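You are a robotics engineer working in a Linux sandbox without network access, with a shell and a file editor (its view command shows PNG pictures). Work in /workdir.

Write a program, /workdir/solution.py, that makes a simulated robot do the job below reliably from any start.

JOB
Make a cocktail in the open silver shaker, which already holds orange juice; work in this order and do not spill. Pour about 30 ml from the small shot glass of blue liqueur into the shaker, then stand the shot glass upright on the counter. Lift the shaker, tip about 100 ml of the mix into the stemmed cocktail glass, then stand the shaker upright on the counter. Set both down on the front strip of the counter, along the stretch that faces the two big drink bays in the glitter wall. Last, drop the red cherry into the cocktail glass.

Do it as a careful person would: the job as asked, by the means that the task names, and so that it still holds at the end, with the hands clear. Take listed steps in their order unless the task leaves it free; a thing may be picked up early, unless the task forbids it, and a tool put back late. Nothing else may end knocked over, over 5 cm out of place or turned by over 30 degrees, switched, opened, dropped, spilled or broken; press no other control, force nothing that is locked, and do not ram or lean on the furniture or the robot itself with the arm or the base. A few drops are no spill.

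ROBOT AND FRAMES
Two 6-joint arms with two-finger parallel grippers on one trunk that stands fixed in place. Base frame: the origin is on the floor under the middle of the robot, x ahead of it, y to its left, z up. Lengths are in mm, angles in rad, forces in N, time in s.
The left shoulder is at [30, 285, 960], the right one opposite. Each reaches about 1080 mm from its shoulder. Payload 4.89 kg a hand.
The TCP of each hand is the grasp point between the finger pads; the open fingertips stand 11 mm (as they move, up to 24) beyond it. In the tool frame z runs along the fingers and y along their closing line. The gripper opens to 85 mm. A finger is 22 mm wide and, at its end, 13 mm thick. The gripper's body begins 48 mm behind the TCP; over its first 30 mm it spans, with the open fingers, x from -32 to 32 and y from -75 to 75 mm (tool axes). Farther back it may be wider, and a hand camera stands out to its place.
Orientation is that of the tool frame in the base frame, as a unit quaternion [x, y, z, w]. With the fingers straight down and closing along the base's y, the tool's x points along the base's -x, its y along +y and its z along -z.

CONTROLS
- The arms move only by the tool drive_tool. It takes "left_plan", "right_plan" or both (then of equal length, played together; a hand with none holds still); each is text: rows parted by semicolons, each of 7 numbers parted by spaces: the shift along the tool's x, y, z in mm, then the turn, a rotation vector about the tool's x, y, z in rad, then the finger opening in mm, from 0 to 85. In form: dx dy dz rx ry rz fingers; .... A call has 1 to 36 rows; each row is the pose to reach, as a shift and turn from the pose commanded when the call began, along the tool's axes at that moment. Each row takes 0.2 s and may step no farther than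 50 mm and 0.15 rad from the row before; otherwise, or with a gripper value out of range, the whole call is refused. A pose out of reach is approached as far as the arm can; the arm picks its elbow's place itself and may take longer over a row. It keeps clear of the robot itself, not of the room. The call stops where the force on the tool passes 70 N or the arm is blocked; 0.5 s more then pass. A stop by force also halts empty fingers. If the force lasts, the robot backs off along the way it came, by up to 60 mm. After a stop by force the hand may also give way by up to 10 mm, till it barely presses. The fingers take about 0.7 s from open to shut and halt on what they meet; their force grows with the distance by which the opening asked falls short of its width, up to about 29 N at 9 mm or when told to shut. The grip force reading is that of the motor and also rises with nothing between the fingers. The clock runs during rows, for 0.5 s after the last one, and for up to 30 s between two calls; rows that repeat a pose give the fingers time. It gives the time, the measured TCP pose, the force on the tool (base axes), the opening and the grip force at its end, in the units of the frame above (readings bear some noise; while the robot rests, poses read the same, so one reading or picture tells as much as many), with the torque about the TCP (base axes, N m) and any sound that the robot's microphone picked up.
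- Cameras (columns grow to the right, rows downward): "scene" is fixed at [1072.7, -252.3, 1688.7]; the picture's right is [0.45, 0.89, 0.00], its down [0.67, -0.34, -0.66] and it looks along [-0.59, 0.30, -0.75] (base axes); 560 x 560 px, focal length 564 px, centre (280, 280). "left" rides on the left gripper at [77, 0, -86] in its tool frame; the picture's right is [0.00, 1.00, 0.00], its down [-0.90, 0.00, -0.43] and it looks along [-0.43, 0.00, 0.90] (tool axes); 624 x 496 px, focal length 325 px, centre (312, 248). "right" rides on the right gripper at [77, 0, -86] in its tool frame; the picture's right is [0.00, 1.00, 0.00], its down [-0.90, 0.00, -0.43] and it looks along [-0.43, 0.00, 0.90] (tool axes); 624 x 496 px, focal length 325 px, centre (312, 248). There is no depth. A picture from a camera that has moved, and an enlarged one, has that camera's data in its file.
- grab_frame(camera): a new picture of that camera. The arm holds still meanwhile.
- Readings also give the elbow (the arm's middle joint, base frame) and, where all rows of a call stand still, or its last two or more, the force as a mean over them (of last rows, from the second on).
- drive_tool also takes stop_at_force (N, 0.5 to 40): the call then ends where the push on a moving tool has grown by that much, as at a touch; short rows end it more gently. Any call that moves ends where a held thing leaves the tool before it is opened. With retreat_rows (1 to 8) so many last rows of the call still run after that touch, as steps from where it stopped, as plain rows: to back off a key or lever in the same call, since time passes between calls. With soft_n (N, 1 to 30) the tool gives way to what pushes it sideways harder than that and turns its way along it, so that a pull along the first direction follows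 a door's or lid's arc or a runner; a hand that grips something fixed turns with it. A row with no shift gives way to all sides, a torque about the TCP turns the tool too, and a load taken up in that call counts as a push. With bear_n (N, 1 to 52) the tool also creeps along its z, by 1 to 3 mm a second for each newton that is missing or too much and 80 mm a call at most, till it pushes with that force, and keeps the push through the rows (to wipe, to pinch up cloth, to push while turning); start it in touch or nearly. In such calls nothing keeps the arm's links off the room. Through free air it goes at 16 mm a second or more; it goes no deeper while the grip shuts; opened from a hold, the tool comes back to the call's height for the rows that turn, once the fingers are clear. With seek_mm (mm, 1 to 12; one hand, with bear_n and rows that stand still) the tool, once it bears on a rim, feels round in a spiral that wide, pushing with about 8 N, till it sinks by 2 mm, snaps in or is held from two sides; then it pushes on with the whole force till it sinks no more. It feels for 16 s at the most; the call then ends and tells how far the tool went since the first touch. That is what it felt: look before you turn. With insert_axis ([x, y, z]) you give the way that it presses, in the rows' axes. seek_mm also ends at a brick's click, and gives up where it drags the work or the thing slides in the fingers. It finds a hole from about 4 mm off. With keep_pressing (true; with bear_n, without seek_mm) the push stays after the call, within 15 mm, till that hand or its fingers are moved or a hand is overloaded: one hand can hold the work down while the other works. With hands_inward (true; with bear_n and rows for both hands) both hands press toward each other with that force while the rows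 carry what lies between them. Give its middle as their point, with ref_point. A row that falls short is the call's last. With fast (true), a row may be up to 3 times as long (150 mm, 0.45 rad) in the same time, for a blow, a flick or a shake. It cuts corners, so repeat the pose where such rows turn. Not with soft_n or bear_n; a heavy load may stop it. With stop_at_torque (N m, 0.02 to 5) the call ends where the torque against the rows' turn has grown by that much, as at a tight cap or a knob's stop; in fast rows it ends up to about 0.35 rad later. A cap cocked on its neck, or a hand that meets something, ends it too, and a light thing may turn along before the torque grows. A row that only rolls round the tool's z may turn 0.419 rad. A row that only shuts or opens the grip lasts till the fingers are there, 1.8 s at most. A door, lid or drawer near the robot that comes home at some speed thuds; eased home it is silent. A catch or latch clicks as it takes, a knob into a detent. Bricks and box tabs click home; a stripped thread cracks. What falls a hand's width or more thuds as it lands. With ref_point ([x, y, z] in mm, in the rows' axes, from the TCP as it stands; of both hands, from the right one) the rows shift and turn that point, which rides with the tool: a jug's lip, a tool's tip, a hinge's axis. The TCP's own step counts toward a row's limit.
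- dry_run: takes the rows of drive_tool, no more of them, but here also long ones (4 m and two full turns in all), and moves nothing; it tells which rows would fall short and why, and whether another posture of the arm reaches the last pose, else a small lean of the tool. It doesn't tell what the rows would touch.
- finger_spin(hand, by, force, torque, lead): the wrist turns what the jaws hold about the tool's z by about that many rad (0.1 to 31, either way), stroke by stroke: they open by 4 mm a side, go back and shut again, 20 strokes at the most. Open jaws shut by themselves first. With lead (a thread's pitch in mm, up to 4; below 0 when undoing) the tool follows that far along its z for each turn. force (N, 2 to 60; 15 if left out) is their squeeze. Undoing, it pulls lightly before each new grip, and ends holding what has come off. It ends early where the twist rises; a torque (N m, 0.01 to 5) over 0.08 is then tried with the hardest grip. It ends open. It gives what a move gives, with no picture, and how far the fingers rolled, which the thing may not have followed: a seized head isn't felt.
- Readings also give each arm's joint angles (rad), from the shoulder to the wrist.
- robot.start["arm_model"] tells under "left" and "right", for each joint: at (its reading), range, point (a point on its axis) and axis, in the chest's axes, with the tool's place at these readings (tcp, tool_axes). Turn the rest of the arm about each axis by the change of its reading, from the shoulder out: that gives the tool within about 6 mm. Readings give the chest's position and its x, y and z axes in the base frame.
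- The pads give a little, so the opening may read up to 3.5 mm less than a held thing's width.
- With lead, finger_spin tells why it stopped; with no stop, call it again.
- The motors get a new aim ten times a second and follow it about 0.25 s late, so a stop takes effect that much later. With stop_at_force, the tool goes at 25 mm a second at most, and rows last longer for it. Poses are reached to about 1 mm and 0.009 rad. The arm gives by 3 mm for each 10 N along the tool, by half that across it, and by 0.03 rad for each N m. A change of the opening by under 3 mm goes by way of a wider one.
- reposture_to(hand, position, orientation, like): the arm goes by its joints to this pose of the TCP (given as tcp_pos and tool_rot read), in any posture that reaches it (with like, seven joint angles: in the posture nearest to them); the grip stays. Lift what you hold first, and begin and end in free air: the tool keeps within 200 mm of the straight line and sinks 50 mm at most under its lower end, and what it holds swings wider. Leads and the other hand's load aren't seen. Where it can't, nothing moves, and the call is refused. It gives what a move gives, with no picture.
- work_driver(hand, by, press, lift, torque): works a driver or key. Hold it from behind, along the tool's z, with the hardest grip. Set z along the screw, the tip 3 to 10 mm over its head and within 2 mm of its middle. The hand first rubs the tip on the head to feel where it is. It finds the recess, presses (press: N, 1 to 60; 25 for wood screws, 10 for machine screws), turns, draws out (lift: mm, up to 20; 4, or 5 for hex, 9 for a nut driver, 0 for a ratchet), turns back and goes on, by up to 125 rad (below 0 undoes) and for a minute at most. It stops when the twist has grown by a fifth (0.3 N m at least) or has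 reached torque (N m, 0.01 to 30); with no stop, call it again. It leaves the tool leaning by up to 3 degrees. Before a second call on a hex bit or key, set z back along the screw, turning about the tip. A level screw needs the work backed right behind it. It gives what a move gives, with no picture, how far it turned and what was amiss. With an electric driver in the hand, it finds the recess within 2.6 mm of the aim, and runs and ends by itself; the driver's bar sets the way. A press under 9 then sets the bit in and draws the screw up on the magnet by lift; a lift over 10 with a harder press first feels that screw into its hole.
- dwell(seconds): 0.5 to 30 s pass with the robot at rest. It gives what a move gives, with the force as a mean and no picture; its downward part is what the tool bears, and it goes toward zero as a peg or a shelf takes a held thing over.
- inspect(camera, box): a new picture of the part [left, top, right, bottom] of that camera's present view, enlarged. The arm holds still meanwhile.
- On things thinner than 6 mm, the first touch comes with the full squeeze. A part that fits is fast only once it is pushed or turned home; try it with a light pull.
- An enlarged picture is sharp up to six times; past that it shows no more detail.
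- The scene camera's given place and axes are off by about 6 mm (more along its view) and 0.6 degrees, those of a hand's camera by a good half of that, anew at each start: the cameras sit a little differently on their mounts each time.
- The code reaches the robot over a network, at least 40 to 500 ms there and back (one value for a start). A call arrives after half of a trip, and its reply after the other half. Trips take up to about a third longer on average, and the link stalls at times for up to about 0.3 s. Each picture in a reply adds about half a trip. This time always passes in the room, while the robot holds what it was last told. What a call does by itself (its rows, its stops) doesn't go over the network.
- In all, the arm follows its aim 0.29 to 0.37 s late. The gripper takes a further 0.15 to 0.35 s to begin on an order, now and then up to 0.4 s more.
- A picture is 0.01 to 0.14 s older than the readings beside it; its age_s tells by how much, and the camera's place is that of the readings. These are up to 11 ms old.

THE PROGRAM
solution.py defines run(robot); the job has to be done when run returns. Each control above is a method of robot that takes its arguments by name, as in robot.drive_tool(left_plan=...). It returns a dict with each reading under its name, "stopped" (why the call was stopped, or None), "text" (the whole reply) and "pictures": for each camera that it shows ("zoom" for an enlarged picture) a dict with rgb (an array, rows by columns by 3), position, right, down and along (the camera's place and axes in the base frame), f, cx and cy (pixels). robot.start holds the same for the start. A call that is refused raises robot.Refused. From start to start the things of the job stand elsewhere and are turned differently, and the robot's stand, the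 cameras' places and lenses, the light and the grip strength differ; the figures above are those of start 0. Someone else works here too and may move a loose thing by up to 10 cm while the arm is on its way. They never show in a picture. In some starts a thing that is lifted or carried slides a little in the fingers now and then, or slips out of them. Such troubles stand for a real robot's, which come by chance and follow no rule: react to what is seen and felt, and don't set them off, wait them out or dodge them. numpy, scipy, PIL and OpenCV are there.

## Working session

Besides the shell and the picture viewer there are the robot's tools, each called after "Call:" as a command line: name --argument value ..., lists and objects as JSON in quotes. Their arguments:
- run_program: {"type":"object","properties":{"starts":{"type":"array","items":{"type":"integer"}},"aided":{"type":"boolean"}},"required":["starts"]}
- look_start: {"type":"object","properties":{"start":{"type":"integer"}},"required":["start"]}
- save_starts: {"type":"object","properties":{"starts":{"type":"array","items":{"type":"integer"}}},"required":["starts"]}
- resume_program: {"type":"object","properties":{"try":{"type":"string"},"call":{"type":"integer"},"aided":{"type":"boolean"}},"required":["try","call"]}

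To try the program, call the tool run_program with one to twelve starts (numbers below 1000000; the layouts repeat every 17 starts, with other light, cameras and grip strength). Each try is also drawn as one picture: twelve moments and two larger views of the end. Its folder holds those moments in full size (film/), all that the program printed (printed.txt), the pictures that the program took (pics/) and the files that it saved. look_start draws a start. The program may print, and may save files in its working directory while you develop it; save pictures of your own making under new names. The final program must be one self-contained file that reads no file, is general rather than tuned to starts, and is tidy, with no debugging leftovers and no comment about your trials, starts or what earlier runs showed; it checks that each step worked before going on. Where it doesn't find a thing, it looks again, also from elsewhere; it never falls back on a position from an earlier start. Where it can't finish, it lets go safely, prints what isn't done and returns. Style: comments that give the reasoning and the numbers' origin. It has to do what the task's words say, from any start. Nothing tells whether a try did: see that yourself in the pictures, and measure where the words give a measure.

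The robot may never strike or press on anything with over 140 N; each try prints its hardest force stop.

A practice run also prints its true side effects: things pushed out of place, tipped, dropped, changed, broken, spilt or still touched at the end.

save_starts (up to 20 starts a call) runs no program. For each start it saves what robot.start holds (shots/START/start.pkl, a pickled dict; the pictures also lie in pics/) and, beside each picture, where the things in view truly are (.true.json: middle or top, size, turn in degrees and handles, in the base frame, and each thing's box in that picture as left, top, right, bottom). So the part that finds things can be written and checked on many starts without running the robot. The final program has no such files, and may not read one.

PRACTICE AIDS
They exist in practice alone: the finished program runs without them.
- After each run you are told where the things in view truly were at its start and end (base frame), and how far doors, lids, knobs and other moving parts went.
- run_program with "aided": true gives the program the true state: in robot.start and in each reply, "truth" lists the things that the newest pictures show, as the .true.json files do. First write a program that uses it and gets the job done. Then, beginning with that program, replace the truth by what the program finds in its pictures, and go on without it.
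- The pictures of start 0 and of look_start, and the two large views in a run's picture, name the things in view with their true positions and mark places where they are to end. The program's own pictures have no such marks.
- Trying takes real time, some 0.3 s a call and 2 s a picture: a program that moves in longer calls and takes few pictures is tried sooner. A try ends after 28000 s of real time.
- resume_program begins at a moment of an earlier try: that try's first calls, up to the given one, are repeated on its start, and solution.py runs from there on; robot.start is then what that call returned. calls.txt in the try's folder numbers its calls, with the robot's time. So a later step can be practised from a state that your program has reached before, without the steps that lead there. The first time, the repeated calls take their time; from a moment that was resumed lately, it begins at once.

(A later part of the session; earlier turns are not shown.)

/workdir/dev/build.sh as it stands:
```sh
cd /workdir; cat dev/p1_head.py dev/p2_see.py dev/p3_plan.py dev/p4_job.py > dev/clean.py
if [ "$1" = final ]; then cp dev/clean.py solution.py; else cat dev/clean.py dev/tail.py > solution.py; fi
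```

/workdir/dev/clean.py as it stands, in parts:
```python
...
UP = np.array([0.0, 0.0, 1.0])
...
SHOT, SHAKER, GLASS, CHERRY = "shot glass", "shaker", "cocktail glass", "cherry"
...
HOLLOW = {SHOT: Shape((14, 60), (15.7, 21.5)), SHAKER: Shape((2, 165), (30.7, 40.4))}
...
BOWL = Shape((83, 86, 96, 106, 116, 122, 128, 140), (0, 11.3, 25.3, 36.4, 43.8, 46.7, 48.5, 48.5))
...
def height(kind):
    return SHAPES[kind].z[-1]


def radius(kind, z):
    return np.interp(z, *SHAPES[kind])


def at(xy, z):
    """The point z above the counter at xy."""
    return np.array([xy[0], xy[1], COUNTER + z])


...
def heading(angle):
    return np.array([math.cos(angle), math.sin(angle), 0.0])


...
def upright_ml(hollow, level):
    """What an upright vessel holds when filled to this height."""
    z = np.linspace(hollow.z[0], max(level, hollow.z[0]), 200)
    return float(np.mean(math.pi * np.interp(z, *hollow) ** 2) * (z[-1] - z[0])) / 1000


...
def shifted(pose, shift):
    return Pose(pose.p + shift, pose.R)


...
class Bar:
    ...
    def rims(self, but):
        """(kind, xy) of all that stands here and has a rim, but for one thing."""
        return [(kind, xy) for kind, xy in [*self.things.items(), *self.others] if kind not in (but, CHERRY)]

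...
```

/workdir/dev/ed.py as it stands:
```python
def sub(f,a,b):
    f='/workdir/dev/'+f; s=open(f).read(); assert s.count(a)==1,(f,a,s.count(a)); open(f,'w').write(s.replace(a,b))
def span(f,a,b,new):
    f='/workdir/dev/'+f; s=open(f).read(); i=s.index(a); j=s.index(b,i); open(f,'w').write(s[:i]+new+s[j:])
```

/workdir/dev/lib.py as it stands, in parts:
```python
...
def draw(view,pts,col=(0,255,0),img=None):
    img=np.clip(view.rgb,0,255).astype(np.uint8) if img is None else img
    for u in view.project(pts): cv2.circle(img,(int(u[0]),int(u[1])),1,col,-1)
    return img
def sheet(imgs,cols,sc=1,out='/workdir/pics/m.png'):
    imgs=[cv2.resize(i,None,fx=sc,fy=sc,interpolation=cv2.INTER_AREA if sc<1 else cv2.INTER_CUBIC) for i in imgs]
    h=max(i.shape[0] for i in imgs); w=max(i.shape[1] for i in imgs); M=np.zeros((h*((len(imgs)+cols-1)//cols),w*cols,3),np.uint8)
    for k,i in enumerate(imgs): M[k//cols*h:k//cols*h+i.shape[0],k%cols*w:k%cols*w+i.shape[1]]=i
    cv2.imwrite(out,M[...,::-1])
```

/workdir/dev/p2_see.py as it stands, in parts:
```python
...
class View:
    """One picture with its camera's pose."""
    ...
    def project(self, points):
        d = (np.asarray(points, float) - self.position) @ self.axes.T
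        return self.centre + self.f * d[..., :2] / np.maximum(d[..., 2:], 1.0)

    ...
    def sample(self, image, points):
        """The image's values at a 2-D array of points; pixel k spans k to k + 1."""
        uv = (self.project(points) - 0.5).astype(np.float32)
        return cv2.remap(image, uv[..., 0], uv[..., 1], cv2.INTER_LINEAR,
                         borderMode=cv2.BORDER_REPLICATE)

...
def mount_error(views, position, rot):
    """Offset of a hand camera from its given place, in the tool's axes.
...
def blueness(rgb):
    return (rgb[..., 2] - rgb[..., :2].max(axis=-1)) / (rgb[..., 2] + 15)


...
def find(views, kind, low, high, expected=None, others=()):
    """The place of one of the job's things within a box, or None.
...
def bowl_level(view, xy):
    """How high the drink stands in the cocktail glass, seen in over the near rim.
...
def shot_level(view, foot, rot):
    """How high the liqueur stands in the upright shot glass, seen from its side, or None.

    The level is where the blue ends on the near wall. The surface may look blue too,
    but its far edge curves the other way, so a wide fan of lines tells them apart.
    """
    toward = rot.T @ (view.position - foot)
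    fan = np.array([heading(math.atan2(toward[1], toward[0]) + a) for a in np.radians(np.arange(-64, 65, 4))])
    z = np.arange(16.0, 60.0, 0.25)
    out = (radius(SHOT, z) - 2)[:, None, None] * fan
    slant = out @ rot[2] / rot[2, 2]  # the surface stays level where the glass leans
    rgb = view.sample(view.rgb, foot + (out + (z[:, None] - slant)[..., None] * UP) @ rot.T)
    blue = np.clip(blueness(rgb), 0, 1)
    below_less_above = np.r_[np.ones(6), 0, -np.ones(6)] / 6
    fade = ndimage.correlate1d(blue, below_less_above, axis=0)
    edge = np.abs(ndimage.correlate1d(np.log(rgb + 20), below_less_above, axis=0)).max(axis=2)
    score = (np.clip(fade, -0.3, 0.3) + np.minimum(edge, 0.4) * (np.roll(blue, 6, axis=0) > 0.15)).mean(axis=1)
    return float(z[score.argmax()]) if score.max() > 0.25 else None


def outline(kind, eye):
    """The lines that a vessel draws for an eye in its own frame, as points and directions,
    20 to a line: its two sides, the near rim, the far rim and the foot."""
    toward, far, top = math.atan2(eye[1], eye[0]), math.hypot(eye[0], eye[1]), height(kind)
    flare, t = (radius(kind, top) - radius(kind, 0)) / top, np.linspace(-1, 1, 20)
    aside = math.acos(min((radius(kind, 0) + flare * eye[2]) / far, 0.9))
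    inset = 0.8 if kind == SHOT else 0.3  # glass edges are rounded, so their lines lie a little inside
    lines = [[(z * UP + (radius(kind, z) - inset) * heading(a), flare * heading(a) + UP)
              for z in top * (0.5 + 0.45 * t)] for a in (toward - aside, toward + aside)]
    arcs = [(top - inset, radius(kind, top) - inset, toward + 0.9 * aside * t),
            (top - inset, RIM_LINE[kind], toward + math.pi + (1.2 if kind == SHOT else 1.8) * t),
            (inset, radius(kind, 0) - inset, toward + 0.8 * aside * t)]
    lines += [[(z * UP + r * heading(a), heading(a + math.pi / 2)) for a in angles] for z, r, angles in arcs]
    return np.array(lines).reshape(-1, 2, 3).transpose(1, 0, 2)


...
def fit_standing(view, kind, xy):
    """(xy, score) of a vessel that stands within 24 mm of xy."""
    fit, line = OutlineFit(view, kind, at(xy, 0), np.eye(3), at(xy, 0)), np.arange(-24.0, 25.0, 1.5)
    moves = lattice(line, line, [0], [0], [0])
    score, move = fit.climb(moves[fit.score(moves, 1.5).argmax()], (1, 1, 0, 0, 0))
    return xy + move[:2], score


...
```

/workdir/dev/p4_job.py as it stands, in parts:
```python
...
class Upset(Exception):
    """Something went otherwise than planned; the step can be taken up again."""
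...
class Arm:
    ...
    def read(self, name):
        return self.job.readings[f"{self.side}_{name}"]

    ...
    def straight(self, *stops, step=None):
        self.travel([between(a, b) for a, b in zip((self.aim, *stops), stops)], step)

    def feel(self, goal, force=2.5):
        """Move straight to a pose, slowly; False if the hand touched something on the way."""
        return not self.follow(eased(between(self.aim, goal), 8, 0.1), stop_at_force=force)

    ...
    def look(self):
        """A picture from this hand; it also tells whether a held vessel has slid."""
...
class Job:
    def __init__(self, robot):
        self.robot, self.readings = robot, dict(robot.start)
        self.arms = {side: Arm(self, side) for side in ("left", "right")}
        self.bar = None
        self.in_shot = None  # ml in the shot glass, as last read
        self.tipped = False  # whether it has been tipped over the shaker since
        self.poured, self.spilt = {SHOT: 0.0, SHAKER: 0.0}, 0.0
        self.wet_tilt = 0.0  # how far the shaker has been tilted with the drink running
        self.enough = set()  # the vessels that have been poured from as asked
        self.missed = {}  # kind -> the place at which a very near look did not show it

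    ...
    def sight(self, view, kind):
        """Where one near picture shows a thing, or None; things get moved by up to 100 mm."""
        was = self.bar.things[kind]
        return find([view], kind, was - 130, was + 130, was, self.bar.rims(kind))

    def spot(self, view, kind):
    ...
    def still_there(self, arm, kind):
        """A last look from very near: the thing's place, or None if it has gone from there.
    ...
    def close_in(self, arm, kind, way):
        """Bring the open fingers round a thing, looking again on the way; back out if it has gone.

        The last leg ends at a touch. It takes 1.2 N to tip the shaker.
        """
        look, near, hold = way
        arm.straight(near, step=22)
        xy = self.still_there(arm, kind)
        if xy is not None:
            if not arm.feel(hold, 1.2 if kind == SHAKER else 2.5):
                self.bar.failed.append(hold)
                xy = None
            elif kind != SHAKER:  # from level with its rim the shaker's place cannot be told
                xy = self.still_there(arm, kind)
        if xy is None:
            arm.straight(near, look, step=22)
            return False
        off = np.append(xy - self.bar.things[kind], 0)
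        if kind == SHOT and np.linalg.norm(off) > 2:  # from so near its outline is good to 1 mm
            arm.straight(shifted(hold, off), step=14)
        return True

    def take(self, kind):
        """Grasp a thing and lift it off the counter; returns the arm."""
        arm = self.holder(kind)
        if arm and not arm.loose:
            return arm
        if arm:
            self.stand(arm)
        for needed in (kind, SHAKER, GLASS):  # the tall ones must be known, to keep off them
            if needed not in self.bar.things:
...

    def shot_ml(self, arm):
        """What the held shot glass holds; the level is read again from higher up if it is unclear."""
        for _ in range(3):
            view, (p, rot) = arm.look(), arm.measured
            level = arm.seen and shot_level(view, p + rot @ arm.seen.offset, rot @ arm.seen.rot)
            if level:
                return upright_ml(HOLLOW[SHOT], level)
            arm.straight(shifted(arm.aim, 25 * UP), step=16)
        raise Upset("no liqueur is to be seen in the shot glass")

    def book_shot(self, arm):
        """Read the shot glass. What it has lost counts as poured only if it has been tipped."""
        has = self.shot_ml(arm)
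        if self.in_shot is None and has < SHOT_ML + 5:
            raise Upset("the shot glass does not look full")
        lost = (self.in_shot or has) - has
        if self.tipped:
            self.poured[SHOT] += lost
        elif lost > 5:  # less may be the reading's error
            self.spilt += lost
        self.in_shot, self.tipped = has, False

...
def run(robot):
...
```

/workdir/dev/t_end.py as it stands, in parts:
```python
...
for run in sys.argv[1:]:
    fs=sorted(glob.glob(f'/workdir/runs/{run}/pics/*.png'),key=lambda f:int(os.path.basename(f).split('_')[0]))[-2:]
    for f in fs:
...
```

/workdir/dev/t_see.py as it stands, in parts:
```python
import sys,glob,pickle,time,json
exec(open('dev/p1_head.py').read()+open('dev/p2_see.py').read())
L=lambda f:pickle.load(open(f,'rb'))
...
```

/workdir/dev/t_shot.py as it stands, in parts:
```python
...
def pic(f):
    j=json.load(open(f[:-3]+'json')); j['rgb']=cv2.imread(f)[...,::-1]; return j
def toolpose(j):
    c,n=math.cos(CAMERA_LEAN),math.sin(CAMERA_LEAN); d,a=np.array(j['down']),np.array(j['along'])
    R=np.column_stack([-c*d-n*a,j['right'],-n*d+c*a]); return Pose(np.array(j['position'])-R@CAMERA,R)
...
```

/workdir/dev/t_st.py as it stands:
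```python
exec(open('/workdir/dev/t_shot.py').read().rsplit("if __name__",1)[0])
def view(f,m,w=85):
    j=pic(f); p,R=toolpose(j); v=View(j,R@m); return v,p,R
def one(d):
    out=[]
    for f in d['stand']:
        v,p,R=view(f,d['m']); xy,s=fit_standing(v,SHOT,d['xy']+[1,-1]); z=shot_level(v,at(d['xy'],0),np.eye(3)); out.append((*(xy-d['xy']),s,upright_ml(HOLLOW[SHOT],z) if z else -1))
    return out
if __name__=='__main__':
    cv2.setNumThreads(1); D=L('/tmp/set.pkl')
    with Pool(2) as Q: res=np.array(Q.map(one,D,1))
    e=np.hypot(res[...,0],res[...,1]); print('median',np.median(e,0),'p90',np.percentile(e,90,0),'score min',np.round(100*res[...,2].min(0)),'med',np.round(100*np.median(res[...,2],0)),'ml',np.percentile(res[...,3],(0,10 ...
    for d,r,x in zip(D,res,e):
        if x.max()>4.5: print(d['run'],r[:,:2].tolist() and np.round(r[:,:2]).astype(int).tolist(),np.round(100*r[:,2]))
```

```bash
cd /workdir && python3 - <<'E'
exec(open('/workdir/dev/ed.py').read())
span('p2_see.py','    The level is where the blue ends on the near wall.','def outline(kind, eye):','''    The level is where the blue ends on the near wall. The surface may look blue too,
    but its far edge curves the other way, so a wide fan of lines tells them apart. A dark
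    background dulls the blue as well, but least on the fan's outer lines.
    """
    toward = rot.T @ (view.position - foot)
    fan = np.array([heading(math.atan2(toward[1], toward[0]) + a) for a in np.radians(np.arange(-64, 65, 4))])
    z = np.arange(16.0, 60.0, 0.25)
    out = (radius(SHOT, z) - 2)[:, None, None] * fan
    slant = out @ rot[2] / rot[2, 2]  # the surface stays level where the glass leans
    rgb = view.sample(view.rgb, foot + (out + (z[:, None] - slant)[..., None] * UP) @ rot.T)
    blue = np.clip(blueness(rgb), 0, 1)
    below_less_above = np.r_[np.ones(6), 0, -np.ones(6)] / 6
    fade = ndimage.correlate1d(blue, below_less_above, axis=0)
    edge = np.abs(ndimage.correlate1d(np.log(rgb + 20), below_less_above, axis=0)).max(axis=2)
    score = (np.clip(fade, -0.3, 0.3) + np.minimum(edge, 0.4) * (np.roll(blue, 6, axis=0) > 0.08)).mean(axis=1)
    outer = np.minimum(np.hstack([blue[:, :4], blue[:, -4:]]), 0.4).mean(axis=1)
    # Blue 1.5 to 4.5 mm higher up speaks against a level. The top 3 mm are the rim's own lines.
    score = np.array([score[k] - outer[k + 6:k + 18].mean() for k in np.flatnonzero(z < 57)])
    return float(z[score.argmax()]) if score.max() > 0.2 else None


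''')
sub('p4_job.py','''        self.tipped = False  # whether''','''        self.levels = []  # its level in the latest looks at it
        self.tipped = False  # whether''')
sub('p4_job.py','''        return find([view], kind, was - 130, was + 130, was, self.bar.rims(kind))
''','''        xy = find([view], kind, was - 130, was + 130, was, self.bar.rims(kind))
        if kind == SHOT and xy is not None:  # against the white counter the level shows best
            self.levels.append(shot_level(view, at(xy, 0), np.eye(3)))
        return xy
''')
span('p4_job.py','''        look, near, hold = way
        arm.straight(near, step=22)''','    def take(self, kind):','''        (look, near, hold), was = way, self.bar.things[kind]
        arm.straight(near, step=22)
        places = [self.still_there(arm, kind)]
        if places[0] is not None:
            if not arm.feel(hold, 1.2 if kind == SHAKER else 2.5):
                self.bar.failed.append(hold)
                places.append(None)
            elif kind != SHAKER:  # from level with its rim the shaker's place cannot be told
                places.append(self.still_there(arm, kind))
        if places[-1] is None:
            arm.straight(near, look, step=22)
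            return False
        off = np.append(np.median([was, *places], axis=0) - was, 0)  # one bad look is outvoted
        if kind == SHOT and np.linalg.norm(off) > 2:  # from so near its outline is good to 1 mm
            arm.straight(shifted(hold, off), step=14)
        return True

''')
span('p4_job.py','    def shot_ml(self, arm):','    def book_shot(self, arm):','''    def shot_ml(self, arm):
        """What the held shot glass holds, by a look at it and, just after a grasp, the two before that."""
        for _ in range(3):
            view, (p, rot) = arm.look(), arm.measured
            self.levels.append(arm.seen and shot_level(view, p + rot @ arm.seen.offset, rot @ arm.seen.rot))
            levels, self.levels = [level for level in self.levels[-3:] if level], []
            if levels:
                return upright_ml(HOLLOW[SHOT], float(np.median(levels)))
            arm.straight(shifted(arm.aim, 25 * UP), step=16)  # for another background
        raise Upset("no liqueur is to be seen in the shot glass")

''')
E
cat > dev/t_ml.py <<'E'
"""Independent check of amounts in whole runs: full shot standing, leftover held and standing, drink from above."""
exec(open('/workdir/dev/t_shot.py').read().rsplit("if __name__",1)[0])
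def true_xy(n,name):
    for f in glob.glob(f'/workdir/shots/{n%17}/**/*.true.json',recursive=True):
        t=json.load(open(f)); t=t if isinstance(t,list) else t.get('things',t)
        for o in t:
            if o['name']==name: return np.array(o['centre'][:2])
def one(run):
    n=int(run.split('start')[1]); g=true_xy(n,'cocktail glass')
    fs=sorted(glob.glob(run+'/pics/*.png'),key=lambda f:int(os.path.basename(f).split('_')[0]))
    P=[(f,pic(f)) for f in fs if 'scene' not in f and 'zoom' not in f]; M={}
    for side in('left.png','right.png'):
        sv=[j for f,j in P if f.endswith(side)][:4 if side=='left.png' else 3]; M[side]=mount_error([View(j) for j in sv[::-1]],*toolpose(sv[-1]))
    V=lambda f,j:View(j,toolpose(j).R@M[f.split('_')[-1]])
    left=drink=-1
    k=next((k for k,(f,j) in enumerate(P) if k>12 and toolpose(j).R[2,0]>.5),None)
    if k:
        v=V(*P[k-1]); p,R=toolpose(P[k-1][1]); xy,s=fit_standing(v,SHOT,(p+75*R[:,2])[:2]); z=shot_level(v,at(xy,0),np.eye(3)); left=upright_ml(HOLLOW[SHOT],z) if z else -1
        v=V(*P[-3]); p,R=toolpose(P[-3][1]); xy=find([v],GLASS,p[:2]-80,p[:2]+80,p[:2])
        if xy is not None:
            z=np.arange(100.,138,.25); fan=np.array([heading(a) for a in np.radians(np.arange(0,360,6))]); pts=at(xy,0)+z[:,None,None]*UP+np.interp(z,*BOWL)[:,None,None]*fan
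            r,gg,b=np.moveaxis(v.sample(v.rgb,pts),-1,0); y=(np.minimum(r,gg)-b)/(np.maximum(r,gg)+15)>.4; ok=y[:8].all(0)&~y[-8:].any(0)
            lev=100+.25*y[:,ok].sum(0); A=np.column_stack([np.ones(ok.sum()),fan[ok,:2]]); drink=upright_ml(BOWL,np.linalg.lstsq(A,lev,rcond=None)[0][0])
    said=[w for w in open(run+'/printed.txt').read().split('Poured')[-1].split() if w.isdigit()]
    return f"{run[23:]}: {40-left:.0f}({said[0]}) {drink:.0f}({said[1]})"
if __name__=='__main__':
    cv2.setNumThreads(1)
    with Pool(2) as Q: print(' | '.join(Q.map(one,sorted(sum((glob.glob('/workdir/runs/'+a) for a in sys.argv[1:]),[])),1)))
E
OMP_NUM_THREADS=1 python3 dev/t_st.py 2>&1 | tail; OMP_NUM_THREADS=1 python3 dev/t_ml.py '02[1234]_*' 2>&1 | tail -5
```

```text
median [0.8 0.7 0.8] p90 [1.6 1.6 1.3] score min [65. 70. 57.] med [73. 77. 81.] ml [[37.4 38.  39.  41.7 45.8]
 [37.7 38.  39.  40.  45.8]
 [38.7 39.  39.7 40.1 40.3]]
024_start2050 [[0, 0], [0, 0], [6, -2]] [72. 71. 57.]
204: 41(29) 96(94) | 206: 28(30) 90(97) | 208: 31(30) 103(106) | 210: 31(31) 96(103) | 212: 32(31) 101(103) | 215: 41(30) 100(102) | 217: 30(30) 106(102) | 220: 30(28) 104(124) | 222: 25(31) 98(100) | 224: 30(30) 90(94) | 228: 30(30) 107(105) | 230: 29(29) 75(98) | 299: 31(31) 86(102) | 301: 30(29) 89(97) | 303: 29(29) 96(103) | 304: 30(30) 99(100) | 305: 30(30) 89(100) | 307: 30(29) 99(100) | 309: 31(30) 96(103) | 311: 30(29) 95(95) | 313: 29(29) 101(103) | 315: 30(31) 77(102) | 317: 29(29) 98(100) | 319: 32(32) 95(102) | 1003: 30(29) 96(100) | 1004: 29(30) 98(102) | 1005: 31(31) 86(95) | 1006: 30(30) 91(97) | 1007: 41(30) 92(94) | 1008: 29(29) 97(97) | 1009: 31(30) 96(98) | 1011: 31(30) 96(102) | 1013: 29(31) 88(100) | 1015: 29(29) 95(98) | 1017: 34(34) 93(98) | 1019: 31(31) 88(103) | 1011: 32(31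) 97(98) | 2040: 29(29) 89(97) | 2042: 30(30) 86(95) | 2044: 30(30) 88(91) | 2046: 28(29) 95(100) | 2047: 28(28) 94(94) | 2048: 33(32) 96(100) | 2050: 23(35) 89(98) | 2052: 30(30) 98(103) | 2053: 41(0) -1(0) | 2054: 30(30) 92(100) | 2056: 32(31) 86(103)
```

```bash
cd /workdir && python3 - <<'E'
exec(open('/workdir/dev/ed.py').read())
sub('p2_see.py','''    but its far edge curves the other way, so a wide fan of lines tells them apart. A dark
    background dulls the blue as well, but least on the fan's outer lines.
''','''    but its far edge curves the other way, so a wide fan of lines tells them apart. For a
    low camera the dark wall behind dulls the blue as well, but least on the outer lines.
''')
sub('p2_see.py','''    outer = np.minimum(np.hstack([blue[:, :4], blue[:, -4:]]), 0.4).mean(axis=1)
    # Blue 1.5 to 4.5 mm higher up speaks against a level. The top 3 mm are the rim's own lines.
''','''    outer = np.minimum(np.hstack([blue[:, :4], blue[:, -4:]]), 0.4).mean(axis=1) * (toward[2] < height(SHOT) + 22)
    # Blue there, 1.5 to 4.5 mm higher, speaks against a level. The top 3 mm are the rim's own lines.
''')
exec(open('/workdir/dev/t_ml.py').read().rsplit("if __name__",1)[0])
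imgs=[]
for run in ('021_start230','022_start315','021_start228','021_start220'):
    fs=sorted(glob.glob(f'runs/{run}/pics/*.png'),key=lambda f:int(os.path.basename(f).split('_')[0]))
    f=[f for f in fs if 'zoom' in f][-1]; v=View(pic(f)); g=true_xy(int(run[9:]),'cocktail glass'); xy=find([v],GLASS,g-30,g+30,g); z=bowl_level(v,xy)
    ring=lambda z:np.array([at(xy,z)+np.interp(z,*BOWL)*heading(a) for a in np.arange(0,6.28,.25)])
    i=draw(v,ring(z),(255,0,0)); draw(v,ring(140),(0,255,0),i); c=v.project(at(xy,115)).astype(int); k=int(62*v.f/np.linalg.norm(v.position-at(xy,120)))
    i=cv2.resize(i[max(c[1]-k,0):c[1]+int(.6*k),max(c[0]-k,0):c[0]+k],(320,256)); cv2.putText(i,f'{run[9:]} {upright_ml(BOWL,z):.0f}',(5,245),0,.7,(0,200,0),2); imgs.append(i)
sheet(imgs,4,1)
E
OMP_NUM_THREADS=1 python3 dev/t_st.py 2>&1 | tail
```

```text
median [0.8 0.7 0.8] p90 [1.6 1.6 1.3] score min [65. 70. 57.] med [73. 77. 81.] ml [[37.  38.  38.8 39.7 40. ]
 [37.7 38.  39.  39.7 40.3]
 [38.7 39.  39.7 40.1 40.3]]
024_start2050 [[0, 0], [0, 0], [6, -2]] [72. 71. 57.]
```

View /workdir/pics/m.png

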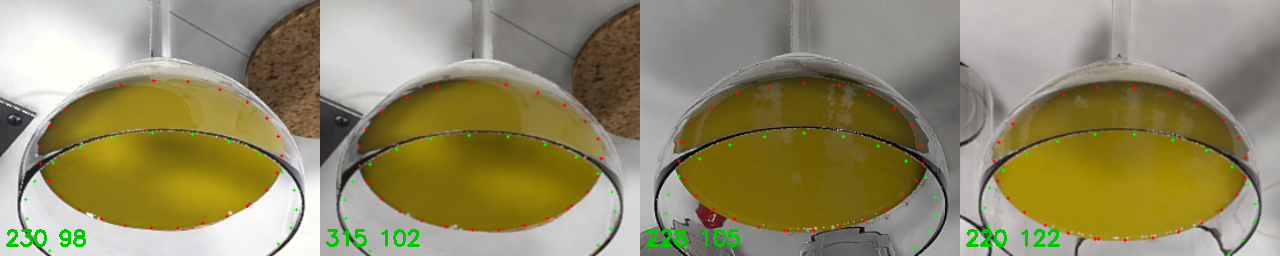

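```bash
cd /workdir && ls dev && cat dev/build.sh && (time OMP_NUM_THREADS=1 timeout 550 python3 dev/sim.py "[0,3,8,10]" "[0,1]") 2>&1 | tail -40
```

```text
base.py
build.sh
clean.py
ed.py
lg.sh
lib.py
mont.py
p1_head.py
p2_see.py
p3_plan.py
p4_job.py
rect.py
sim.py
t_bay.py
t_close.py
t_close2.py
t_col.py
t_end.py
t_f.py
t_h.py
t_held.py
t_held2.py
t_hl.py
t_lev.py
t_lv.py
t_ml.py
t_plan.py
t_reg.py
t_rim.py
t_sc.py
t_see.py
t_set.py
t_shot.py
t_show.py
t_spot.py
t_st.py
t_sur.py
t_sw.py
t_un.py
t_w.py
t_x.py
t_y.py
t_z.py
tail.py
cd /workdir; cat dev/p1_head.py dev/p2_see.py dev/p3_plan.py dev/p4_job.py > dev/clean.py
if [ "$1" = final ]; then cp dev/clean.py solution.py; else cat dev/clean.py dev/tail.py > solution.py; fi
8 of 8

real	0m37.471s
user	1m6.615s
sys	0m0.249s
```

```bash
cd /workdir && wc -l dev/p*.py dev/tail.py solution.py && awk 'length>120{print FILENAME": "FNR": "length}' dev/p*.py dev/tail.py
```

```text
    96 dev/p1_head.py
   471 dev/p2_see.py
   493 dev/p3_plan.py
   717 dev/p4_job.py
    61 dev/tail.py
  1763 solution.py
  3601 total
dev/tail.py: 22: 160
dev/tail.py: 30: 270
dev/tail.py: 32: 173
dev/tail.py: 33: 142
dev/tail.py: 39: 123
dev/tail.py: 40: 255
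dev/tail.py: 51: 133
dev/tail.py: 56: 147
dev/tail.py: 57: 183
dev/tail.py: 59: 158
dev/tail.py: 60: 204
```

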